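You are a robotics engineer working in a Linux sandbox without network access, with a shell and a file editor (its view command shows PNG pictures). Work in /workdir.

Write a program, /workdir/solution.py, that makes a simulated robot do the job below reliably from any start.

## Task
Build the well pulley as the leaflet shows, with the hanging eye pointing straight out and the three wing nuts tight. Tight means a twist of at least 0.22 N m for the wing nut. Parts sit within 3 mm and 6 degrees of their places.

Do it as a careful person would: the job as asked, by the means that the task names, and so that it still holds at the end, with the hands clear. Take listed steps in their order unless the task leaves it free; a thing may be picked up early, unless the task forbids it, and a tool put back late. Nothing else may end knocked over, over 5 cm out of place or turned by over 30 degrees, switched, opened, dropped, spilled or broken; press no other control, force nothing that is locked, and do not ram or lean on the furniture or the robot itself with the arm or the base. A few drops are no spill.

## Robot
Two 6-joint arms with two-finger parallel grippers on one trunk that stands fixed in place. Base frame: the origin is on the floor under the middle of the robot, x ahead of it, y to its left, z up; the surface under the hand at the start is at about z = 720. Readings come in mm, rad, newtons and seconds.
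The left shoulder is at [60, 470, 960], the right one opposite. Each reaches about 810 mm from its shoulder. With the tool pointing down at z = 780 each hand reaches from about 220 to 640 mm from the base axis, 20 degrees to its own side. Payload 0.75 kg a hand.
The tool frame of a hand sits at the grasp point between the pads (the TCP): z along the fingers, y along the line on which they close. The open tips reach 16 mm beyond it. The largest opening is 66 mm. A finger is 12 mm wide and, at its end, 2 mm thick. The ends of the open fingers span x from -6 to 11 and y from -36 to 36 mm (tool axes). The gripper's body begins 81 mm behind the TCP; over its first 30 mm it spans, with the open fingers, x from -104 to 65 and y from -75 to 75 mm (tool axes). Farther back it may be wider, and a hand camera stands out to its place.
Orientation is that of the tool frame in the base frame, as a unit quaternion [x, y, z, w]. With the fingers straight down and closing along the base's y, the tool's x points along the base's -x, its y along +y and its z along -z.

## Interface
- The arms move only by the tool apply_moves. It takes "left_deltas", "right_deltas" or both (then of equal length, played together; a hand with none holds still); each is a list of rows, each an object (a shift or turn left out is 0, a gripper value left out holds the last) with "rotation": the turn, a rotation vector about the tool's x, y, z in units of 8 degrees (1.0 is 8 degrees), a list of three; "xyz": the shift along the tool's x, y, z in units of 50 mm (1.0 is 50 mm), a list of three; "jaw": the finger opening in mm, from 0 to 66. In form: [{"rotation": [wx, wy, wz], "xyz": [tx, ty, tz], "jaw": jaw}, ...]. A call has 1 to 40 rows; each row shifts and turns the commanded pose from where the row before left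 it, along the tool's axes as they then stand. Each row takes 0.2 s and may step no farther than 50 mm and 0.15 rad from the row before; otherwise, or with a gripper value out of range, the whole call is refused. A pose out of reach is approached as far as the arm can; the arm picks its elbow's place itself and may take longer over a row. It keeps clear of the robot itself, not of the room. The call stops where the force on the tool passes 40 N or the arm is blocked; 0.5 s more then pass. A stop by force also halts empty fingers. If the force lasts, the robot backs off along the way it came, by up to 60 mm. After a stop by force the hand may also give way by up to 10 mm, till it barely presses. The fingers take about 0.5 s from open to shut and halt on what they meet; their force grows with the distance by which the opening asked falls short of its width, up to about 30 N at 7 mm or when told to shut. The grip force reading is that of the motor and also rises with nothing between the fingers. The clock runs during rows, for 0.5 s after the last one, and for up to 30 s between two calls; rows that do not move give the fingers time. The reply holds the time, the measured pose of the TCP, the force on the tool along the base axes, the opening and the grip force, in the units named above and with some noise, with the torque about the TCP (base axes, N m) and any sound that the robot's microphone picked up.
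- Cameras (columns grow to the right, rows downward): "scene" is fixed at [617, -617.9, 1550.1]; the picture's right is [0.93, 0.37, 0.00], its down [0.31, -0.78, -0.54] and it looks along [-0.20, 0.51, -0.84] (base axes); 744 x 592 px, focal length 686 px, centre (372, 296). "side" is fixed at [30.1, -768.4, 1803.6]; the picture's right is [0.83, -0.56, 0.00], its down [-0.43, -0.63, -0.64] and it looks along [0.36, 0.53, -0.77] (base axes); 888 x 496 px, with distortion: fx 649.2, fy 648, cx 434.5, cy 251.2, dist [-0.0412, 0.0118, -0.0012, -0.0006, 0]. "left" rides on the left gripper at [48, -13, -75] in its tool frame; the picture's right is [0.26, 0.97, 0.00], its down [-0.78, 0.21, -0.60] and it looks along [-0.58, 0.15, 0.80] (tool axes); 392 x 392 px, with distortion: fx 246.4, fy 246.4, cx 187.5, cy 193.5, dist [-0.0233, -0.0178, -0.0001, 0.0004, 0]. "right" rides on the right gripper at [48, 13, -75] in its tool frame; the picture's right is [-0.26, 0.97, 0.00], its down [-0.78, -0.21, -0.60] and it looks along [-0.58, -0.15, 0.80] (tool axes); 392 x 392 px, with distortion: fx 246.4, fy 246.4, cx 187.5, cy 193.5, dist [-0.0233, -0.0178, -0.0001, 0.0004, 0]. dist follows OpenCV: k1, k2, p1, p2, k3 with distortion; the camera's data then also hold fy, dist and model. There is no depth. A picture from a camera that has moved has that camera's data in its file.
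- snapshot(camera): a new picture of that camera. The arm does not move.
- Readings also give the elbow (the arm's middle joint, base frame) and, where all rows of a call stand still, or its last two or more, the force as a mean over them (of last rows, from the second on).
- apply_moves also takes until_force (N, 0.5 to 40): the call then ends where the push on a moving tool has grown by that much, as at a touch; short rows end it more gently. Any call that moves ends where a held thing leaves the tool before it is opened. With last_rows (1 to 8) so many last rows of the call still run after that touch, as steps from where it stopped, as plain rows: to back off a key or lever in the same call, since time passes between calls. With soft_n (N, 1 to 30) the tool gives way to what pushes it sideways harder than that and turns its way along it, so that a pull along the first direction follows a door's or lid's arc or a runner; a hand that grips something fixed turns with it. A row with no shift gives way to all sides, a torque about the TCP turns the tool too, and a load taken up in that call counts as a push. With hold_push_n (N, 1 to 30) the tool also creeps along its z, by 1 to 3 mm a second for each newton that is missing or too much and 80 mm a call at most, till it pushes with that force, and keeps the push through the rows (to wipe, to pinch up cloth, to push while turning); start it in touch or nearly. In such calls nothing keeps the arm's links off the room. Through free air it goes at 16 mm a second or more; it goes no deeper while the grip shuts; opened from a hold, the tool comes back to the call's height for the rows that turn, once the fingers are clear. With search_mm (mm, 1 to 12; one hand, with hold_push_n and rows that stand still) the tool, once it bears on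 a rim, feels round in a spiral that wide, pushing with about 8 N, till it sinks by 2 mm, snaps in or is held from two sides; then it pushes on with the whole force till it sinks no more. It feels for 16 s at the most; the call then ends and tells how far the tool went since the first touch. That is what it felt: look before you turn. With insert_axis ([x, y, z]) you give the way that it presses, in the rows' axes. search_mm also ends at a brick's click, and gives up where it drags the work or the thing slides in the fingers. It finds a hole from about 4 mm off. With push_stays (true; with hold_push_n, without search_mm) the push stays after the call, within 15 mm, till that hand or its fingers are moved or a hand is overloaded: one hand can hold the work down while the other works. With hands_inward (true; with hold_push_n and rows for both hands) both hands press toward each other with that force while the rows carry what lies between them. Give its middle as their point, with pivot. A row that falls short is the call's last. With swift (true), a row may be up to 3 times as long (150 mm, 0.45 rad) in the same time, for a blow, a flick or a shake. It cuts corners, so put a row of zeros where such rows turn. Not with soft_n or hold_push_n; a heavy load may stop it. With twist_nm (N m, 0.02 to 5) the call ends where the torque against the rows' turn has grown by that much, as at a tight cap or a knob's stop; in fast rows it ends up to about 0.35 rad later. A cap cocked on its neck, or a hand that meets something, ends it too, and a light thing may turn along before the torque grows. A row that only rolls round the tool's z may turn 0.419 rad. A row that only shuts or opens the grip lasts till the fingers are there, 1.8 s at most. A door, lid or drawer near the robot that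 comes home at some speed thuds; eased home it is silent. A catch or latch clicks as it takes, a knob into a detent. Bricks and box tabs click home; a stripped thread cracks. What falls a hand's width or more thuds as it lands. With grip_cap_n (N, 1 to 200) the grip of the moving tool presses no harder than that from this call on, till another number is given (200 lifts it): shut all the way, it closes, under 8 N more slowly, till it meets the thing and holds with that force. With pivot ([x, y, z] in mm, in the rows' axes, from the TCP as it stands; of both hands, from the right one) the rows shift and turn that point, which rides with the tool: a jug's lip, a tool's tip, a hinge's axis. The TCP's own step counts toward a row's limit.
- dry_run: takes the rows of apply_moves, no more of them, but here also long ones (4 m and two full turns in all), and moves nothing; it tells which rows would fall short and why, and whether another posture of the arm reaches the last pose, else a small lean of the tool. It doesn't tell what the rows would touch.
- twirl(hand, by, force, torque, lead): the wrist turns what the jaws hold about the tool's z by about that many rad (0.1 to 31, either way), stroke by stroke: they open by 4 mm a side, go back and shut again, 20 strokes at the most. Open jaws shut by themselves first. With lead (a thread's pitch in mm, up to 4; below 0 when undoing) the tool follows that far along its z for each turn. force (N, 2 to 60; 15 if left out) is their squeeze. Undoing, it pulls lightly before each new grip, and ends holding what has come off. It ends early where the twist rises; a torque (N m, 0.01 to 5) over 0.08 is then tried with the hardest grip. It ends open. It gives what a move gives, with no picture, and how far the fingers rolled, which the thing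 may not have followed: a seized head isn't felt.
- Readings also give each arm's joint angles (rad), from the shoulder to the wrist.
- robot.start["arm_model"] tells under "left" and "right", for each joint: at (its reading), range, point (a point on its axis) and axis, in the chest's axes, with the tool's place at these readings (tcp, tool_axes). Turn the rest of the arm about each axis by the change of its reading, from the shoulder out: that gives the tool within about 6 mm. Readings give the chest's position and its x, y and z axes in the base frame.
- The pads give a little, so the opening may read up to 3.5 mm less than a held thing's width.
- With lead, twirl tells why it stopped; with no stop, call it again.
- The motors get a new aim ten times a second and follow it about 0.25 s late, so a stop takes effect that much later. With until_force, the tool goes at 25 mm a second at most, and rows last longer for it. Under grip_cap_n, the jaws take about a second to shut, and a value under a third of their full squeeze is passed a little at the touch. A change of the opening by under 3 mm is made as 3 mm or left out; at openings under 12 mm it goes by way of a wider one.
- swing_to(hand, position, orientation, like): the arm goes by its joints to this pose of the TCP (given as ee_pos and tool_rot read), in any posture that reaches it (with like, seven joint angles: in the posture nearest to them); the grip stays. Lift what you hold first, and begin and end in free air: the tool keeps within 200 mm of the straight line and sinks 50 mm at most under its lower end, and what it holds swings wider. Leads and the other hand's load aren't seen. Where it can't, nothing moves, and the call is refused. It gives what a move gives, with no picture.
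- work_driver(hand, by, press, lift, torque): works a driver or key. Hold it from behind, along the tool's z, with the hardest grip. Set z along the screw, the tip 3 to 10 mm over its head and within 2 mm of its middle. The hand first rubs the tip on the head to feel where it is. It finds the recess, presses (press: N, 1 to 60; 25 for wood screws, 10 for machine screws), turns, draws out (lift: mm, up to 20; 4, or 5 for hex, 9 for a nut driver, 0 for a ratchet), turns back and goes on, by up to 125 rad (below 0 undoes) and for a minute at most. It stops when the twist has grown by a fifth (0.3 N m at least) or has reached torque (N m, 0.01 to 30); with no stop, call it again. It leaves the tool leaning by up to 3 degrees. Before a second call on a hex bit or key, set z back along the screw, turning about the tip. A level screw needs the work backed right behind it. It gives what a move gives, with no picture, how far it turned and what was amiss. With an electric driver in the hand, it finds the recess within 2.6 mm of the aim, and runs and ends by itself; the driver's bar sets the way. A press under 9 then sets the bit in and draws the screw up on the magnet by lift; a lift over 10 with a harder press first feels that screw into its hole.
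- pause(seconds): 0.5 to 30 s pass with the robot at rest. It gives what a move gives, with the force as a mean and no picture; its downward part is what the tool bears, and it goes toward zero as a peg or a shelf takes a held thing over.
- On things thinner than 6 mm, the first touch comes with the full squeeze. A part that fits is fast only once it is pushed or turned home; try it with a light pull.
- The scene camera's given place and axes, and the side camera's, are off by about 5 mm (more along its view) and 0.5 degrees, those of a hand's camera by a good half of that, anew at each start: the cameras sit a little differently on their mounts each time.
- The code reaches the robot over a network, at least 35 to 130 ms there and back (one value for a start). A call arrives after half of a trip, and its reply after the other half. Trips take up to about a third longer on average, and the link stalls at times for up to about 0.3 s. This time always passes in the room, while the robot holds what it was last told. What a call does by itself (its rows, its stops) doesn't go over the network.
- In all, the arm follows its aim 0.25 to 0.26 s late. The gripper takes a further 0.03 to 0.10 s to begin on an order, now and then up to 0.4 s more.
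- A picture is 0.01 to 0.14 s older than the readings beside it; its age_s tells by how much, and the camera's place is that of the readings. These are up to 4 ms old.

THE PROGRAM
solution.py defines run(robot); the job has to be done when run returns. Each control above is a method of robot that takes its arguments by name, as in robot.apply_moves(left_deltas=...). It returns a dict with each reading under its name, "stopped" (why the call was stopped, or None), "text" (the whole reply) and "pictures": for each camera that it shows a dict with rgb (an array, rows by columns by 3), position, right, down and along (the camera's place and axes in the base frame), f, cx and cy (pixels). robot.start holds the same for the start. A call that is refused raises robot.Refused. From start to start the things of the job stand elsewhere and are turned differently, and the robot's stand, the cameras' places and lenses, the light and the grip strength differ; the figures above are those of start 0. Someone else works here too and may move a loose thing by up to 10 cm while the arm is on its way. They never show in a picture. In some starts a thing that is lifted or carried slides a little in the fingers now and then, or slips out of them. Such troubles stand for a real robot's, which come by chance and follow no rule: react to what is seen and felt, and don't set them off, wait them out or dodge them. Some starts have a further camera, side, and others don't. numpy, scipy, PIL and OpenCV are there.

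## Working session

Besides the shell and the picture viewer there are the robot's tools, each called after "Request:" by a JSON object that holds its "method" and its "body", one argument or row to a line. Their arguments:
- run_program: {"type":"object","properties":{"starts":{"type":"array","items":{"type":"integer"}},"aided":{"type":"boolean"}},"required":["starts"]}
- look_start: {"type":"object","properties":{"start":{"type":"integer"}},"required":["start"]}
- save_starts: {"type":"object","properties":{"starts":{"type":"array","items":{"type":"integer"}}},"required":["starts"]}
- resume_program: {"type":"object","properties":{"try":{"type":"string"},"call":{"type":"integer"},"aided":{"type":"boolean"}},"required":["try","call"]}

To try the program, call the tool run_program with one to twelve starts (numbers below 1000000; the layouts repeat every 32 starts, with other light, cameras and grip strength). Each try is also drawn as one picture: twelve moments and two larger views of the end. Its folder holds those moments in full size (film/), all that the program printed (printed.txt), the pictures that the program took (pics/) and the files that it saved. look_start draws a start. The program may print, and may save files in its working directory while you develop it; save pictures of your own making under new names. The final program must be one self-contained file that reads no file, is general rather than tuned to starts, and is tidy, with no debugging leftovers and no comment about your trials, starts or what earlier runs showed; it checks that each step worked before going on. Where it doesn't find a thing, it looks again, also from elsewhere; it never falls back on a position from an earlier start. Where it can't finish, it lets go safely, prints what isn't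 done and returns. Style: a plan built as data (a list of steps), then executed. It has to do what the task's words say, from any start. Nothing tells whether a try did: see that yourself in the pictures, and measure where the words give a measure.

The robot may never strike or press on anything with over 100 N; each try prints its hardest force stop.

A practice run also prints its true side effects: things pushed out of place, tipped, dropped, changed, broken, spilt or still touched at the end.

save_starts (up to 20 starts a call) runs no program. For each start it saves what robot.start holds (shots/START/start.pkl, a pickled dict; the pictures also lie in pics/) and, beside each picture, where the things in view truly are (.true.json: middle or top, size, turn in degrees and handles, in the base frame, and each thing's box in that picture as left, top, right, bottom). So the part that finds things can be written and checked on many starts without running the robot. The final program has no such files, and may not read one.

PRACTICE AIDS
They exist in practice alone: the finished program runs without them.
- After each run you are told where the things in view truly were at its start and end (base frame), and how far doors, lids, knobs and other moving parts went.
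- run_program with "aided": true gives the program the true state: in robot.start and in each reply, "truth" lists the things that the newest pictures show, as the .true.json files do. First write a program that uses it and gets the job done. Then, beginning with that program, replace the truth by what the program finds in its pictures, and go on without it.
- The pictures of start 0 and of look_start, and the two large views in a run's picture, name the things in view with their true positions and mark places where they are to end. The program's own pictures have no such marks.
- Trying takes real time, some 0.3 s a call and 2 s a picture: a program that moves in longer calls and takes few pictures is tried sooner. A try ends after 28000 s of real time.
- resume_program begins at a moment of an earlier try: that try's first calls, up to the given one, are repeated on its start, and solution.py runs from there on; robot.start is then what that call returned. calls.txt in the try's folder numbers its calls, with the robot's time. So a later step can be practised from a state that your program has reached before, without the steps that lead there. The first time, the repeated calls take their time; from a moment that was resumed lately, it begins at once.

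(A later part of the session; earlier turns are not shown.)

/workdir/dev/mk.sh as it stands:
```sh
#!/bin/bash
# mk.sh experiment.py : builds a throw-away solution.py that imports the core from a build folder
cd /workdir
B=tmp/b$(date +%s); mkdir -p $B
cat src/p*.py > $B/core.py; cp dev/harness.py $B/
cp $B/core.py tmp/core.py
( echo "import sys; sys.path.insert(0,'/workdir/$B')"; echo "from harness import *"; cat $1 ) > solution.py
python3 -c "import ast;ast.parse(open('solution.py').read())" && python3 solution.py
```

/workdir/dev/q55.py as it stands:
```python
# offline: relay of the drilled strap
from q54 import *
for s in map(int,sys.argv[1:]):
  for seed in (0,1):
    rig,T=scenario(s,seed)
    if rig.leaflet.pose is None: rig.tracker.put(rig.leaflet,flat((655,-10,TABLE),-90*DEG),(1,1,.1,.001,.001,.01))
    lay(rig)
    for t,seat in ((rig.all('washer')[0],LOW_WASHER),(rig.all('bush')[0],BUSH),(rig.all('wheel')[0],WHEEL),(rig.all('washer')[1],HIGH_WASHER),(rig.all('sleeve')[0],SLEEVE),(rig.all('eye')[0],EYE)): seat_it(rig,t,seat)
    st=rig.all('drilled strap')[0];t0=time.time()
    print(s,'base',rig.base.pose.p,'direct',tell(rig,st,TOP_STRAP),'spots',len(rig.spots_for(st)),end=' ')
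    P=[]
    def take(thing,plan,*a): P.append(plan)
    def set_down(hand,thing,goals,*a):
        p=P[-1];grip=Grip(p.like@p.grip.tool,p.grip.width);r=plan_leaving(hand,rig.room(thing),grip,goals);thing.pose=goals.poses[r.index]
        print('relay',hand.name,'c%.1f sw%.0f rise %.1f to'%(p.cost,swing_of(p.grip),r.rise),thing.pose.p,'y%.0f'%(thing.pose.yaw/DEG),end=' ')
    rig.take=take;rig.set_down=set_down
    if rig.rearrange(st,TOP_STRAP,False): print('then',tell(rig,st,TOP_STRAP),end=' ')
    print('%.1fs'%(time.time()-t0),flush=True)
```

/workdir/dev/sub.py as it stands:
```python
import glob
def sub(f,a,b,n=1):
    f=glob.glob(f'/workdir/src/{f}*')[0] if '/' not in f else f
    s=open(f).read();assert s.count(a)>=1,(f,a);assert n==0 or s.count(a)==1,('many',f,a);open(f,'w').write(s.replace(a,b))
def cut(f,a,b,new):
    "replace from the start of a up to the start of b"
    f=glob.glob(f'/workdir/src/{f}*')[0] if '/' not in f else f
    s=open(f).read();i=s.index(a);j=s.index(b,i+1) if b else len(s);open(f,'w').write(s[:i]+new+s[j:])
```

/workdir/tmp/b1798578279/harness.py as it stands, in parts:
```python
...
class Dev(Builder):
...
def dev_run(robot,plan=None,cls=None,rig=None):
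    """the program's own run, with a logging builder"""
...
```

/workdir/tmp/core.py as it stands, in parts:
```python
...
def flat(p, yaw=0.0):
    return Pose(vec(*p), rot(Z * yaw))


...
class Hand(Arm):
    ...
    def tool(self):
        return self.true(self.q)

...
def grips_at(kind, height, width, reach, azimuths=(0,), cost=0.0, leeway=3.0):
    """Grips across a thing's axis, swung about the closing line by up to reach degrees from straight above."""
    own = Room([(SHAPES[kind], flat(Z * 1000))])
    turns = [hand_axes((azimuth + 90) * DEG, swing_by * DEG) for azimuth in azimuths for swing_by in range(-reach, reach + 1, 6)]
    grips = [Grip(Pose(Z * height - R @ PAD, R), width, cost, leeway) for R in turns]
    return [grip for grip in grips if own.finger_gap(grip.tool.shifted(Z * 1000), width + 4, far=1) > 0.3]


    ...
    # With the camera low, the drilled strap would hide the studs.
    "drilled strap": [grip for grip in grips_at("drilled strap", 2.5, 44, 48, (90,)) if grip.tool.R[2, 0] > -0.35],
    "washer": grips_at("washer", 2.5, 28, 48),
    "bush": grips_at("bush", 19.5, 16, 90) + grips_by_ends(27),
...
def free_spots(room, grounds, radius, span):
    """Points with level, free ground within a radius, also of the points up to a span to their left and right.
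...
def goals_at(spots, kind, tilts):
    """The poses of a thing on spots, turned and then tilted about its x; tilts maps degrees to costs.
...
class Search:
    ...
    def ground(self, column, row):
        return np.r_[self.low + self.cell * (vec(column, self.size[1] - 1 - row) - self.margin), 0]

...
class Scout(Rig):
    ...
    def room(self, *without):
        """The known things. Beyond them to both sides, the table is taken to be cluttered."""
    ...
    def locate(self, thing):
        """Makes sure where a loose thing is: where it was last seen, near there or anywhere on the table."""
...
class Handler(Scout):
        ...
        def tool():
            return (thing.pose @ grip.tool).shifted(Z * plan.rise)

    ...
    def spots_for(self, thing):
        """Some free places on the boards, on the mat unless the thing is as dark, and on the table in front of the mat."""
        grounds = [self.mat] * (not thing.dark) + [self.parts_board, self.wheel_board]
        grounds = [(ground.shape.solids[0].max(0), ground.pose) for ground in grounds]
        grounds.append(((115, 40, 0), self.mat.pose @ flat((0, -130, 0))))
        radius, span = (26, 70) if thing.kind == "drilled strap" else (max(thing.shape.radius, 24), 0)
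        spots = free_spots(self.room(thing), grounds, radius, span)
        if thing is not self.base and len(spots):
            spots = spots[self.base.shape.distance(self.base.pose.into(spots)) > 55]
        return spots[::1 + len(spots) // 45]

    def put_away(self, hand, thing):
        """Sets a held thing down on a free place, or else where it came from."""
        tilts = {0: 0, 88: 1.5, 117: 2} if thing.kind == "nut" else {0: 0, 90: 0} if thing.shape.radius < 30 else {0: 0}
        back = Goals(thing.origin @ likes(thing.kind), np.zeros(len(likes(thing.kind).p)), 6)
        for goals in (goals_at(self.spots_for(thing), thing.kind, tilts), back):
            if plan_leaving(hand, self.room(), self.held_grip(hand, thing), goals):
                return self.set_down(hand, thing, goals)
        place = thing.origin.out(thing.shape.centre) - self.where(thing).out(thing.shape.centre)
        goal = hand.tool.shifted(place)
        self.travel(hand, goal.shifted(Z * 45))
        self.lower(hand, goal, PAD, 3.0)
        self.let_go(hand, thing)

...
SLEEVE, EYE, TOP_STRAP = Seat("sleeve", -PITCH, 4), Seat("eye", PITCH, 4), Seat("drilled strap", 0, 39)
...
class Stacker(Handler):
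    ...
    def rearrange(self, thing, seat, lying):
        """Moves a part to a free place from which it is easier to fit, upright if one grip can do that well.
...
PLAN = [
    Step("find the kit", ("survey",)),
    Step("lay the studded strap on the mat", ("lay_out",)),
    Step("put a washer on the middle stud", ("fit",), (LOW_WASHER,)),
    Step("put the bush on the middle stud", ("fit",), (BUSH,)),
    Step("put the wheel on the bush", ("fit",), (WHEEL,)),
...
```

```bash
cd /workdir/dev; python3 - <<'E'
from sub import *
cut('p8','        grounds = [self.mat] * (not thing.dark)','        if thing is not self.base and len(spots)','''        radius, span = (42, 60) if thing.kind == "drilled strap" else (max(thing.shape.radius, 24), 0)
        grounds = [self.mat] * (not thing.dark) + [self.parts_board, self.wheel_board]
        grounds = [(ground.shape.solids[0].max(0), ground.pose) for ground in grounds]
        grounds.append(((115, 40, 0), self.mat.pose @ flat((0, -130 - span / 3, 0))))
        spots = free_spots(self.room(thing), grounds, radius, span)
''')
E
cat ../src/p*.py > ../tmp/core.py; timeout 550 python3 q55.py 0 2 4 7 23 25 17 1 10 8 19 3 12 15
```

```text
0 base [499.1 -37.  725. ] direct l c2.8 sw-42 spots 7 relay left c0.7 sw-0 rise 4.5 to [385.7  44.  720. ] y-90 then r c1.7 sw+12 0.5s
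0 base [499.1 -37.  725. ] direct l c2.9 sw-42 spots 7 relay left c0.7 sw-0 rise 4.5 to [385.7  44.  720. ] y-90 then r c1.7 sw+12 0.4s
2 base [507. -33. 725.] direct l c1.7 sw-36 spots 7 relay left c0.8 sw-0 rise 4.5 to [395.  30. 720.] y-90 then r c3.1 sw-12 0.4s
2 base [507. -33. 725.] direct l c1.6 sw-36 spots 7 relay left c0.8 sw-0 rise 4.5 to [395.  30. 720.] y-90 then r c2.8 sw-12 0.3s
4 base [496. -39. 725.] direct l c2.9 sw-42 spots 8 relay left c0.6 sw-0 rise 4.5 to [384.  44. 720.] y-90 then r c1.6 sw+12 0.5s
4 base [496. -39. 725.] direct l c2.9 sw-42 spots 8 relay left c0.6 sw-0 rise 4.5 to [384.  44. 720.] y-90 then r c1.6 sw+12 0.5s
7 base [473.4 -44.1 725. ] direct l c1.2 sw-24 spots 16 relay left c0.4 sw-0 rise 4.5 to [359.8  -1.  720. ] y-90 then r c1.2 sw+6 0.4s
7 base [473.4 -44.1 725. ] direct l c1.2 sw-24 spots 16 relay left c0.4 sw-0 rise 4.5 to [359.8  -1.  720. ] y-90 then r c1.3 sw+6 0.4s
23 base [507. -33. 725.] direct l c7.7 sw-42 spots 8 relay left c0.8 sw-0 rise 4.5 to [395.  50. 720.] y-90 then r c3.2 sw-12 0.5s
23 base [507. -33. 725.] direct l c8.0 sw-42 spots 8 relay left c0.8 sw-0 rise 4.5 to [395.  50. 720.] y-90 then r c3.2 sw-12 0.5s
25 base [507. -23. 725.] direct l c1.4 sw-30 spots 10 relay left c0.9 sw-0 rise 4.5 to [395.  20. 720.] y-90 then None 0.4s
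25 base [507. -23. 725.] direct l c1.4 sw-30 spots 10 relay left c0.9 sw-0 rise 4.5 to [395.  20. 720.] y-90 then None 0.4s
17 base [488.5 -38.1 725. ] direct l c1.4 sw-30 spots 8 relay left c0.6 sw-0 rise 4.5 to [366.7  34.6 720. ] y-90 then r c1.5 sw+12 0.5s
17 base [488.5 -38.1 725. ] direct l c1.2 sw-24 spots 8 relay left c0.6 sw-0 rise 4.5 to [366.7  34.6 720. ] y-90 then r c1.5 sw+12 0.4s
1 base [397.2 -83.8 725. ] direct l c0.9 sw-24 spots 14 relay left c0.3 sw6 rise 4.5 to [290.4 -61.9 720. ] y-90 then r c0.9 sw-0 0.7s
1 base [397.2 -83.8 725. ] direct l c0.9 sw-24 spots 14 relay left c0.3 sw6 rise 4.5 to [290.4 -61.9 720. ] y-90 then r c0.9 sw-0 0.6s
10 base [407. -91. 725.] direct l c1.1 sw-24 spots 9 relay left c0.2 sw-0 rise 4.5 to [295.  20. 720.] y-90 then r c0.9 sw-0 0.6s
10 base [407. -91. 725.] direct l c1.1 sw-24 spots 9 relay left c0.2 sw-0 rise 4.5 to [295.  20. 720.] y-90 then r c0.9 sw-0 0.6s
8 base [457.  33. 725.] direct l c0.2 sw+6 spots 9 relay left c0.4 sw-0 rise 4.5 to [345. 120. 720.] y-90 then l c1.2 sw+6 0.8s
8 base [457.  33. 725.] direct l c0.2 sw+6 spots 9 relay left c0.4 sw-0 rise 4.5 to [345. 120. 720.] y-90 then l c1.2 sw+6 0.8s
19 base [376.7 -70.  725. ] direct l c0.6 sw-18 spots 15 relay left c2.3 sw-36 rise 6.0 to [494. -29. 725.] y90 then None 0.3s
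19 base [376.7 -70.  725. ] direct l c0.6 sw-18 spots 15 relay left c2.3 sw-36 rise 6.0 to [494. -29. 725.] y90 then None 0.3s
3 base [422. -42. 725.] direct l c0.6 sw-18 spots 28 relay left c0.2 sw-0 rise 4.5 to [292.  33. 720.] y-90 then r c0.9 sw-0 0.5s
3 base [422. -42. 725.] direct l c0.6 sw-18 spots 28 relay left c0.2 sw-0 rise 4.5 to [292.  33. 720.] y-90 then r c0.9 sw-0 0.5s
12 base [457.  35. 725.] direct l c0.1 sw+6 spots 7 relay left c0.4 sw-0 rise 4.5 to [345. 110. 720.] y-90 then l c1.1 sw+6 0.8s
12 base [457.  35. 725.] direct l c0.1 sw+6 spots 7 relay left c0.4 sw-0 rise 4.5 to [345. 110. 720.] y-90 then l c1.1 sw+6 0.8s
15 base [407.  27. 725.] direct l c0.0 sw-0 spots 8 relay left c0.3 sw-6 rise 4.5 to [295. 130. 720.] y-90 then l c0.9 sw-0 0.7s
15 base [407.  27. 725.] direct l c0.0 sw-0 spots 8 relay left c0.2 sw-0 rise 4.5 to [505. 130. 725.] y-90 then l c0.9 sw-0 0.7s
```

```bash
cd /workdir/dev; python3 - <<'E'
from sub import *
sub('p5','''    "drilled strap": [grip for grip in grips_at("drilled strap", 2.5, 44, 48, (90,)) if grip.tool.R[2, 0] > -0.35],
''','''    "drilled strap": [grip for grip in grips_at("drilled strap", 2.5, 44, 48, (90,), leeway=4.0) if grip.tool.R[2, 0] > -0.35],
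''')
E
cat ../src/p*.py > ../tmp/core.py; timeout 550 python3 q55.py 0 2 4 23 25 19; awk '{ if (length($0)>130) print FILENAME": "length($0) }' ../src/p*.py
```

```text
0 base [499.1 -37.  725. ] direct l c2.8 sw-42 spots 7 relay left c0.7 sw-0 rise 4.5 to [385.7  44.  720. ] y-90 then r c1.6 sw+18 0.5s
0 base [499.1 -37.  725. ] direct l c2.9 sw-42 spots 7 relay left c0.7 sw-0 rise 4.5 to [385.7  44.  720. ] y-90 then r c1.6 sw+18 0.4s
2 base [507. -33. 725.] direct l c1.7 sw-36 spots 7 relay left c0.8 sw-0 rise 4.5 to [395.  30. 720.] y-90 then r c1.8 sw+18 0.4s
2 base [507. -33. 725.] direct l c1.6 sw-36 spots 7 relay left c0.8 sw-0 rise 4.5 to [395.  30. 720.] y-90 then r c1.8 sw+18 0.3s
4 base [496. -39. 725.] direct l c2.9 sw-42 spots 8 relay left c0.6 sw-0 rise 4.5 to [384.  44. 720.] y-90 then r c1.6 sw+18 0.5s
4 base [496. -39. 725.] direct l c2.9 sw-42 spots 8 relay left c0.6 sw-0 rise 4.5 to [384.  44. 720.] y-90 then r c1.6 sw+18 0.5s
23 base [507. -33. 725.] direct l c7.7 sw-42 spots 8 relay left c0.8 sw-0 rise 4.5 to [395.  50. 720.] y-90 then r c1.8 sw+18 0.5s
23 base [507. -33. 725.] direct l c8.0 sw-42 spots 8 relay left c0.8 sw-0 rise 4.5 to [395.  50. 720.] y-90 then r c1.8 sw+18 0.5s
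25 base [507. -23. 725.] direct l c1.4 sw-30 spots 10 relay left c0.9 sw-0 rise 4.5 to [395.  20. 720.] y-90 then r c1.9 sw+18 0.4s
25 base [507. -23. 725.] direct l c1.4 sw-30 spots 10 relay left c0.9 sw-0 rise 4.5 to [395.  20. 720.] y-90 then r c1.9 sw+18 0.5s
19 base [376.7 -70.  725. ] direct l c0.6 sw-18 spots 15 relay left c2.3 sw-36 rise 6.0 to [494. -29. 725.] y90 then None 0.3s
19 base [376.7 -70.  725. ] direct l c0.6 sw-18 spots 15 relay left c2.3 sw-36 rise 6.0 to [494. -29. 725.] y90 then None 0.3s
../src/p3_vision.py: 133
../src/p5_planning.py: 133
../src/p8_handling.py: 134
../src/p9a_building.py: 131
../src/p9a_building.py: 131
../src/p9a_building.py: 132
../src/p9a_building.py: 132
../src/p9b_screwing.py: 132
../src/p9b_screwing.py: 133
../src/p9b_screwing.py: 131
```

```bash
cd /workdir/dev; python3 - <<'E'
from sub import *
sub('p8','''        for goals in (goals_at(self.spots_for(thing), thing.kind, tilts), back):
''','''        free = goals_at(self.spots_for(thing), thing.kind, tilts)
        for goals in (back, free) if thing.kind == "drilled strap" else (free, back):
''')
sub('p8','"""Sets a held thing down on a free place, or else where it came from."""','"""Sets a held thing down on a free place or where it came from."""')
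E
cat > ../exp/relay.py <<'E'
class Relay(Dev):
    def fetch(s,thing,seat):
        if seat is TOP_STRAP and thing.tries==1:
            s.rearrange(thing,seat,False);s.locate(thing)
        return Dev.fetch(s,thing,seat)
def run(robot):
    n=int(os.getcwd().split('start')[-1])
    if n in (324,348,340,341): dev_run(robot)
    else: dev_run(robot,plan=PLAN[:10],cls=Relay)
E
grep -n "getcwd" ../exp/*.py | head -3; ./mk.sh exp/relay.py
```

```text
../exp/hold.py:28:    k=int(os.getcwd().split('start')[-1]) if 'start' in os.getcwd() else 0
../exp/hold.py:35:    print(os.getcwd());core.TRIES=4
../exp/relay.py:7:    n=int(os.getcwd().split('start')[-1])
```

Request:
{"method": "run_program", "body": {
  "starts": [324,348,340,341,343,352,345,330],
  "aided": true
}}

```text
start 324: the program ran to its end; ended at 2493 s after 1725 calls; force stops 0; side effects: none; picture: runs/033_start324/film.png
truly, at the start (base frame, mm): studded strap middle [554.0, -31.0, 753.0], turned -90.0 degrees; nylon washer middle [510.0, -290.0, 739.0], turned -90.0 degrees; nylon washer middle [510.0, -348.0, 739.0], turned -90.0 degrees; brass bush middle [399.0, -178.0, 728.0], turned 25.0 degrees; pulley wheel middle [531.0, 212.0, 742.0], turned -90.0 degrees; spacer sleeve middle [595.0, -250.0, 747.0], turned -110.0 degrees; hanging eye middle [580.0, -319.0, 745.0], turned -90.0 degrees; drilled strap middle [531.0, 327.0, 739.0], turned 0.0 degrees; wing nut middle [454.0, -219.0, 735.0], turned -163.0 degrees; wing nut middle [443.0, -290.0, 739.0], turned -90.0 degrees; wing nut middle [443.0, -348.0, 739.0], turned -90.0 degrees; small parts board middle [515.0, -290.0, 732.0], turned -90.0 degrees; rubber work mat middle [554.0, -31.0, 722.0], turned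 -90.0 degrees; wheel board middle [531.0, 257.0, 729.0], turned -90.0 degrees; leaflet middle [750.0, -10.0, 853.0], turned -90.0 degrees
truly, at the end (base frame, mm): studded strap middle [509.0, -33.0, 753.0], turned -97.0 degrees; nylon washer middle [510.0, -33.0, 731.0], turned -38.0 degrees; nylon washer middle [510.0, -33.0, 762.0], turned -44.0 degrees; brass bush middle [510.0, -33.0, 746.0], turned -20.0 degrees; pulley wheel middle [510.0, -34.0, 746.0], turned -140.0 degrees; spacer sleeve middle [518.0, 41.0, 747.0], turned -73.0 degrees; hanging eye middle [500.0, -135.0, 747.0], turned -93.0 degrees; drilled strap middle [510.0, -32.0, 766.0], turned -96.0 degrees; wing nut middle [518.0, 41.0, 778.0], turned -44.0 degrees; wing nut middle [509.0, -33.0, 778.0], turned 26.0 degrees; wing nut middle [501.0, -106.0, 778.0], turned -139.0 degrees; small parts board middle [514.0, -291.0, 732.0], turned -90.0 degrees; wheel board middle [531.0, 257.0, 729.0], turned -90.0 degrees; blue t-shirt middle [563.0, -656.0, 765.0], its own corners (two of the hem, then the upper outer ends) [[663.0, -700.0, 722.0], [630.0, -681.0, 721.0], [660.0, -616.0, 750.0], [660.0, -631.0, 724.0]], the middle of its top edge [505.0, -634.0, 798.0], 12% lying open
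calls 1725 cpu 121 [] {75.0: [0.83, 1.23], -75.0: [0.15, 0.21, 0.25, 1.33], 0: [-0.02, 0.2, 0.39]}

start 348: the program ran to its end; ended at 5446 s after 3736 calls; force stops 0; side effects: none; picture: runs/033_start348/film.png
truly, at the start (base frame, mm): studded strap middle [493.0, 12.0, 753.0], turned -85.0 degrees; nylon washer middle [460.0, -240.0, 739.0], turned -90.0 degrees; nylon washer middle [460.0, -298.0, 739.0], turned -90.0 degrees; brass bush middle [363.0, -251.0, 742.0], turned 4.0 degrees; pulley wheel middle [466.0, 264.0, 742.0], turned 55.0 degrees; spacer sleeve middle [531.0, -211.0, 747.0], turned 55.0 degrees; hanging eye middle [577.0, -297.0, 736.0], turned -160.0 degrees; drilled strap middle [470.0, 399.0, 739.0], turned -4.0 degrees; wing nut middle [587.0, -194.0, 726.0], turned 82.0 degrees; wing nut middle [393.0, -240.0, 739.0], turned -90.0 degrees; wing nut middle [375.0, -319.0, 735.0], turned -125.0 degrees; small parts board middle [465.0, -240.0, 732.0], turned -90.0 degrees; rubber work mat middle [493.0, 12.0, 722.0], turned -85.0 degrees; blue t-shirt middle [514.0, -606.0, 765.0], its own corners (two of the hem, then the upper outer ends) [[613.0, -650.0, 722.0], [580.0, -631.0, 721.0], [610.0, -566.0, 750.0], [611.0, -581.0, 724.0]], the middle of its top edge [455.0, -584.0, 798.0], 12% lying open; leaflet middle [700.0, 40.0, 853.0], turned -90.0 degrees; wheel board middle [465.0, 329.0, 729.0], turned -94.0 degrees
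truly, at the end (base frame, mm): studded strap middle [460.0, -41.0, 753.0], turned -13.0 degrees; nylon washer middle [460.0, -41.0, 731.0], turned 114.0 degrees; nylon washer middle [460.0, -40.0, 762.0], turned 138.0 degrees; pulley wheel middle [460.0, -40.0, 746.0], turned -139.0 degrees; spacer sleeve middle [388.0, -23.0, 747.0], turned 105.0 degrees; hanging eye middle [560.0, -53.0, 747.0], turned 11.0 degrees; drilled strap middle [461.0, -40.0, 766.0], turned 167.0 degrees; wing nut middle [460.0, -41.0, 778.0], turned -72.0 degrees; wing nut middle [532.0, -58.0, 778.0], turned 5.0 degrees; wing nut middle [388.0, -24.0, 778.0], turned -137.0 degrees; wheel board middle [465.0, 329.0, 729.0], turned -94.0 degrees; small parts board middle [465.0, -240.0, 732.0], turned -90.0 degrees; blue t-shirt middle [514.0, -606.0, 765.0], its own corners (two of the hem, then the upper outer ends) [[613.0, -650.0, 722.0], [580.0, -631.0, 721.0], [610.0, -566.0, 750.0], [611.0, -581.0, 724.0]], the middle of its top edge [455.0, -584.0, 798.0], 12% lying open
calls 3736 cpu 272 ['1389:the eye does not stay straight', '1717:the eye does not stay straight', '2061:the eye does not stay straight', '2399:the eye does not stay straight', '2721:the eye does not stay straight', '2805:the left hand did not get there: stopped in row 2 (left hand): the hel', '3175:the fingers met something on their way to the eye', '3645:the right hand did not get there: stopped in row 2 (right hand): the h', '3732:the right hand did not get there: stopped in row 2 (right hand): the h', 'Not done: see that the eye still points straight out; tighte'] {}

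start 340: the program ran to its end; ended at 2766 s after 1817 calls; force stops 0; side effects: none; picture: runs/033_start340/film.png
truly, at the start (base frame, mm): studded strap middle [439.0, 141.0, 753.0], turned -15.0 degrees; nylon washer middle [417.0, -241.0, 739.0], turned -86.0 degrees; nylon washer middle [421.0, -299.0, 739.0], turned -86.0 degrees; brass bush middle [475.0, -199.0, 742.0], turned -165.0 degrees; pulley wheel middle [424.0, 281.0, 742.0], turned -85.0 degrees; spacer sleeve middle [294.0, -242.0, 728.0], turned 92.0 degrees; hanging eye middle [489.0, -265.0, 745.0], turned -86.0 degrees; drilled strap middle [415.0, 395.0, 739.0], turned 5.0 degrees; wing nut middle [330.0, -151.0, 728.0], turned 58.0 degrees; wing nut middle [456.0, -349.0, 728.0], turned -90.0 degrees; wing nut middle [358.0, -318.0, 735.0], turned 57.0 degrees; rubber work mat middle [465.0, 25.0, 722.0], turned -90.0 degrees; leaflet middle [650.0, 40.0, 853.0], turned -90.0 degrees; wheel board middle [421.0, 326.0, 729.0], turned -85.0 degrees; small parts board middle [422.0, -240.0, 732.0], turned -86.0 degrees
truly, at the end (base frame, mm): studded strap middle [425.0, -25.0, 753.0], turned -112.0 degrees; nylon washer middle [425.0, -25.0, 762.0], turned -128.0 degrees; nylon washer middle [425.0, -26.0, 731.0], turned 12.0 degrees; brass bush middle [425.0, -26.0, 746.0], turned 44.0 degrees; pulley wheel middle [425.0, -26.0, 746.0], turned 171.0 degrees; spacer sleeve middle [453.0, 43.0, 747.0], turned -142.0 degrees; hanging eye middle [386.0, -120.0, 747.0], turned -113.0 degrees; drilled strap middle [425.0, -26.0, 766.0], turned 68.0 degrees; wing nut middle [453.0, 43.0, 778.0], turned 121.0 degrees; wing nut middle [397.0, -94.0, 778.0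], turned -140.0 degrees; wing nut middle [425.0, -25.0, 778.0], turned -72.0 degrees; wheel board middle [421.0, 325.0, 729.0], turned -85.0 degrees; blue t-shirt middle [463.0, -606.0, 765.0], its own corners (two of the hem, then the upper outer ends) [[563.0, -650.0, 722.0], [530.0, -631.0, 721.0], [560.0, -566.0, 750.0], [560.0, -581.0, 724.0]], the middle of its top edge [405.0, -584.0, 798.0], 12% lying open; small parts board middle [421.0, -241.0, 732.0], turned -86.0 degrees
calls 1817 cpu 156 ['718:no grip takes the nut to its stud'] {75.0: [1.05, 1.19], -75.0: [0.34, 1.27], 0: [0.0, 0.02, 0.1, 0.4]}

start 341: the program ran to its end; ended at 2321 s after 1528 calls; force stops 0; side effects: none; picture: runs/033_start341/film.png
truly, at the start (base frame, mm): studded strap middle [465.0, -25.0, 753.0], turned -90.0 degrees; nylon washer middle [410.0, -290.0, 739.0], turned -90.0 degrees; nylon washer middle [410.0, -348.0, 739.0], turned -90.0 degrees; brass bush middle [504.0, -192.0, 733.0], turned 145.0 degrees; pulley wheel middle [426.0, 184.0, 742.0], turned 115.0 degrees; spacer sleeve middle [418.0, -208.0, 747.0], turned 124.0 degrees; hanging eye middle [480.0, -319.0, 745.0], turned -90.0 degrees; drilled strap middle [430.0, 329.0, 739.0], turned 0.0 degrees; wing nut middle [343.0, -232.0, 739.0], turned -90.0 degrees; wing nut middle [370.0, -356.0, 735.0], turned 85.0 degrees; wing nut middle [462.0, -401.0, 726.0], turned 44.0 degrees; rubber work mat middle [465.0, -25.0, 722.0], turned -90.0 degrees; small parts board middle [415.0, -290.0, 732.0], turned -90.0 degrees; leaflet middle [650.0, -10.0, 853.0], turned -90.0 degrees; wheel board middle [430.0, 259.0, 729.0], turned -90.0 degrees; blue t-shirt middle [464.0, -656.0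, 765.0], its own corners (two of the hem, then the upper outer ends) [[563.0, -700.0, 722.0], [530.0, -681.0, 721.0], [560.0, -616.0, 750.0], [561.0, -631.0, 724.0]], the middle of its top edge [405.0, -634.0, 798.0], 12% lying open
truly, at the end (base frame, mm): studded strap middle [407.0, -24.0, 753.0], turned -100.0 degrees; nylon washer middle [407.0, -24.0, 762.0], turned -118.0 degrees; nylon washer middle [408.0, -24.0, 731.0], turned 48.0 degrees; pulley wheel middle [407.0, -25.0, 746.0], turned 140.0 degrees; spacer sleeve middle [420.0, 48.0, 747.0], turned 77.0 degrees; hanging eye middle [390.0, -125.0, 747.0], turned -100.0 degrees; drilled strap middle [407.0, -24.0, 766.0], turned 80.0 degrees; wing nut middle [394.0, -97.0, 778.0], turned -129.0 degrees; wing nut middle [407.0, -24.0, 778.0], turned -115.0 degrees; wing nut middle [420.0, 48.0, 778.0], turned 149.0 degrees; small parts board middle [415.0, -292.0, 732.0], turned -90.0 degrees; wheel board middle [430.0, 259.0, 729.0], turned -90.0 degrees; blue t-shirt middle [464.0, -656.0, 765.0], its own corners (two of the hem, then the upper outer ends) [[563.0, -700.0, 722.0], [530.0, -681.0, 721.0], [560.0, -616.0, 750.0], [561.0, -631.0, 724.0]], the middle of its top edge [405.0, -634.0, 798.0], 12% lying open; low wooden stool middle [613.0, 600.0, 790.0], turned -93.0 degrees
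calls 1528 cpu 115 ['62:the right hand did not get there: stopped in row 12 (right hand): the '] {75.0: [0.94, 1.22], -75.0: [0.3, 1.29], 0: [0.03, 0.4]}

start 343: the program ran to its end; ended at 930 s after 622 calls; force stops 0; side effects: none; picture: runs/033_start343/film.png
truly, at the start (base frame, mm): studded strap middle [565.0, -25.0, 753.0], turned -90.0 degrees; nylon washer middle [520.0, -291.0, 739.0], turned -92.0 degrees; nylon washer middle [518.0, -349.0, 739.0], turned -92.0 degrees; brass bush middle [551.0, -224.0, 742.0], turned 132.0 degrees; pulley wheel middle [525.0, 160.0, 742.0], turned -111.0 degrees; spacer sleeve middle [630.0, -253.0, 747.0], turned 113.0 degrees; hanging eye middle [589.0, -322.0, 745.0], turned -91.0 degrees; drilled strap middle [511.0, 331.0, 739.0], turned -8.0 degrees; wing nut middle [396.0, -338.0, 726.0], turned -98.0 degrees; wing nut middle [453.0, -289.0, 739.0], turned -92.0 degrees; wing nut middle [451.0, -347.0, 739.0], turned -92.0 degrees; rubber work mat middle [565.0, -25.0, 722.0], turned -90.0 degrees; wheel board middle [501.0, 262.0, 729.0], turned -98.0 degrees; small parts board middle [525.0, -291.0, 732.0], turned -92.0 degrees; leaflet middle [750.0, -10.0, 853.0], turned -90.0 degrees
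truly, at the end (base frame, mm): studded strap middle [513.0, -38.0, 753.0], turned -90.0 degrees; nylon washer middle [513.0, -38.0, 762.0], turned -30.0 degrees; nylon washer middle [513.0, -38.0, 731.0], turned -40.0 degrees; brass bush middle [512.0, -38.0, 746.0], turned 111.0 degrees; pulley wheel middle [512.0, -38.0, 746.0], turned -159.0 degrees; spacer sleeve middle [512.0, 36.0, 747.0], turned -174.0 degrees; hanging eye middle [513.0, -140.0, 746.0], turned -90.0 degrees; drilled strap middle [513.0, -38.0, 766.0], turned -90.0 degrees; wing nut middle [396.0, -338.0, 726.0], turned -98.0 degrees; wing nut middle [452.0, -289.0, 739.0], turned -92.0 degrees; wing nut middle [450.0, -347.0, 739.0], turned -92.0 degrees; wheel board middle [501.0, 262.0, 729.0], turned -98.0 degrees; small parts board middle [524.0, -291.0, 732.0], turned -92.0 degrees; blue t-shirt middle [563.0, -656.0, 765.0], its own corners (two of the hem, then the upper outer ends) [[663.0, -700.0, 722.0], [630.0, -681.0, 721.0], [660.0, -616.0, 750.0], [660.0, -631.0, 724.0]], the middle of its top edge [505.0, -634.0, 798.0], 12% lying open
calls 622 cpu 60 [] {}

start 352: the program ran to its end; ended at 964 s after 656 calls; force stops 0; side effects: none; picture: runs/033_start352/film.png
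truly, at the start (base frame, mm): studded strap middle [557.0, -27.0, 753.0], turned -89.0 degrees; nylon washer middle [510.0, -290.0, 739.0], turned -90.0 degrees; nylon washer middle [510.0, -348.0, 739.0], turned -90.0 degrees; brass bush middle [422.0, -359.0, 742.0], turned -79.0 degrees; pulley wheel middle [525.0, 200.0, 742.0], turned -145.0 degrees; spacer sleeve middle [440.0, -259.0, 747.0], turned -121.0 degrees; hanging eye middle [580.0, -319.0, 745.0], turned -90.0 degrees; drilled strap middle [507.0, 348.0, 739.0], turned 2.0 degrees; wing nut middle [543.0, -230.0, 735.0], turned 98.0 degrees; wing nut middle [552.0, -397.0, 728.0], turned -124.0 degrees; wing nut middle [426.0, -315.0, 735.0], turned 144.0 degrees; small parts board middle [515.0, -290.0, 732.0], turned -90.0 degrees; rubber work mat middle [557.0, -27.0, 722.0], turned -89.0 degrees; wheel board middle [509.0, 278.0, 729.0], turned -88.0 degrees; blue t-shirt middle [564.0, -656.0, 765.0], its own corners (two of the hem, then the upper outer ends) [[663.0, -700.0, 722.0], [630.0, -681.0, 721.0], [660.0, -616.0, 750.0], [661.0, -631.0, 724.0]], the middle of its top edge [505.0, -634.0, 798.0], 12% lying open
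truly, at the end (base frame, mm): studded strap middle [499.0, -35.0, 753.0], turned -88.0 degrees; nylon washer middle [498.0, -35.0, 762.0], turned -34.0 degrees; nylon washer middle [499.0, -35.0, 731.0], turned -29.0 degrees; brass bush middle [499.0, -35.0, 746.0], turned -104.0 degrees; pulley wheel middle [499.0, -36.0, 746.0], turned -105.0 degrees; spacer sleeve middle [497.0, 39.0, 747.0], turned -147.0 degrees; hanging eye middle [501.0, -137.0, 747.0], turned -90.0 degrees; drilled strap middle [500.0, -34.0, 766.0], turned -88.0 degrees; wing nut middle [542.0, -230.0, 735.0], turned 98.0 degrees; wing nut middle [552.0, -397.0, 728.0], turned -124.0 degrees; wing nut middle [424.0, -315.0, 735.0], turned 144.0 degrees; small parts board middle [514.0, -290.0, 732.0], turned -90.0 degrees; wheel board middle [509.0, 278.0, 729.0], turned -88.0 degrees; blue t-shirt middle [564.0, -656.0, 765.0], its own corners (two of the hem, then the upper outer ends) [[663.0, -700.0, 722.0], [630.0, -681.0, 721.0], [660.0, -616.0, 750.0], [661.0, -631.0, 724.0]], the middle of its top edge [505.0, -634.0, 798.0], 12% lying open
calls 656 cpu 65 [] {}

start 345: the program ran to its end; ended at 1112 s after 714 calls; force stops 0; side effects: none; picture: runs/033_start345/film.png
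truly, at the start (base frame, mm): studded strap middle [565.0, 25.0, 753.0], turned -90.0 degrees; nylon washer middle [510.0, -240.0, 739.0], turned -90.0 degrees; nylon washer middle [510.0, -298.0, 739.0], turned -90.0 degrees; brass bush middle [549.0, -191.0, 742.0], turned 146.0 degrees; pulley wheel middle [521.0, 292.0, 742.0], turned -81.0 degrees; spacer sleeve middle [390.0, -215.0, 728.0], turned 77.0 degrees; hanging eye middle [580.0, -269.0, 745.0], turned -90.0 degrees; drilled strap middle [503.0, 405.0, 739.0], turned 9.0 degrees; wing nut middle [443.0, -182.0, 739.0], turned -90.0 degrees; wing nut middle [443.0, -240.0, 739.0], turned -90.0 degrees; wing nut middle [449.0, -286.0, 735.0], turned -2.0 degrees; small parts board middle [515.0, -240.0, 732.0], turned -90.0 degrees; rubber work mat middle [565.0, 25.0, 722.0], turned -90.0 degrees
truly, at the end (base frame, mm): studded strap middle [515.0, -29.0, 753.0], turned -91.0 degrees; nylon washer middle [514.0, -29.0, 762.0], turned -32.0 degrees; nylon washer middle [515.0, -28.0, 731.0], turned -25.0 degrees; brass bush middle [515.0, -29.0, 746.0], turned -167.0 degrees; pulley wheel middle [515.0, -29.0, 746.0], turned -168.0 degrees; spacer sleeve middle [517.0, 45.0, 747.0], turned 117.0 degrees; hanging eye middle [513.0, -131.0, 747.0], turned -91.0 degrees; drilled strap middle [516.0, -28.0, 766.0], turned -91.0 degrees; wing nut middle [440.0, -183.0, 739.0], turned -90.0 degrees; wing nut middle [440.0, -241.0, 739.0], turned -90.0 degrees; wing nut middle [446.0, -286.0, 735.0], turned -2.0 degrees; wheel board middle [514.0, 336.0, 729.0], turned -81.0 degrees; small parts board middle [512.0, -241.0, 732.0], turned -90.0 degrees; blue t-shirt middle [563.0, -606.0, 765.0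], its own corners (two of the hem, then the upper outer ends) [[663.0, -650.0, 722.0], [630.0, -631.0, 721.0], [660.0, -566.0, 750.0], [660.0, -581.0, 724.0]], the middle of its top edge [505.0, -584.0, 798.0], 12% lying open
calls 714 cpu 68 [] {}

start 330: the program ran to its end; ended at 849 s after 520 calls; force stops 0; side effects: none; picture: runs/033_start330/film.png
truly, at the start (base frame, mm): studded strap middle [465.0, -75.0, 753.0], turned -90.0 degrees; nylon washer middle [403.0, -340.0, 739.0], turned -93.0 degrees; nylon washer middle [399.0, -398.0, 739.0], turned -93.0 degrees; brass bush middle [505.0, -265.0, 742.0], turned 178.0 degrees; pulley wheel middle [421.0, 189.0, 742.0], turned -95.0 degrees; spacer sleeve middle [467.0, -257.0, 747.0], turned -95.0 degrees; hanging eye middle [502.0, -418.0, 736.0], turned -142.0 degrees; drilled strap middle [430.0, 304.0, 739.0], turned -5.0 degrees; wing nut middle [352.0, -239.0, 728.0], turned 85.0 degrees; wing nut middle [336.0, -336.0, 739.0], turned -93.0 degrees; wing nut middle [426.0, -441.0, 726.0], turned 177.0 degrees; rubber work mat middle [465.0, -75.0, 722.0], turned -90.0 degrees; small parts board middle [408.0, -340.0, 732.0], turned -93.0 degrees; wheel board middle [424.0, 234.0, 729.0], turned -95.0 degrees; leaflet middle [650.0, -60.0, 853.0], turned -90.0 degrees; blue t-shirt middle [463.0, -706.0, 765.0], its own corners (two of the hem, then the upper outer ends) [[563.0, -750.0, 722.0], [530.0, -731.0, 721.0], [560.0, -666.0, 750.0], [560.0, -681.0, 724.0]], the middle of its top edge [405.0, -684.0, 798.0], 12% lying open
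truly, at the end (base frame, mm): studded strap middle [406.0, -94.0, 753.0], turned -92.0 degrees; nylon washer middle [406.0, -93.0, 762.0], turned 26.0 degrees; nylon washer middle [406.0, -93.0, 731.0], turned -51.0 degrees; brass bush middle [405.0, -94.0, 746.0], turned -155.0 degrees; pulley wheel middle [406.0, -93.0, 746.0], turned -65.0 degrees; spacer sleeve middle [408.0, -20.0, 747.0], turned -151.0 degrees; hanging eye middle [403.0, -195.0, 747.0], turned -91.0 degrees; drilled strap middle [405.0, -93.0, 766.0], turned -92.0 degrees; wing nut middle [352.0, -239.0, 728.0], turned 85.0 degrees; wing nut middle [336.0, -336.0, 739.0], turned -93.0 degrees; wing nut middle [426.0, -441.0, 726.0], turned 177.0 degrees; small parts board middle [408.0, -340.0, 732.0], turned -93.0 degrees; wheel board middle [422.0, 234.0, 729.0], turned -95.0 degrees; low wooden stool middle [613.0, 550.0, 790.0], turned -93.0 degrees; blue t-shirt middle [463.0, -706.0, 765.0], its own corners (two of the hem, then the upper outer ends) [[563.0, -750.0, 722.0], [530.0, -731.0, 721.0], [560.0, -666.0, 750.0], [560.0, -681.0, 724.0]], the middle of its top edge [405.0, -684.0, 798.0], 12% lying open
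calls 520 cpu 74 ['189:the left hand did not get there: stopped in row 8 (left hand): the hel'] {}
```

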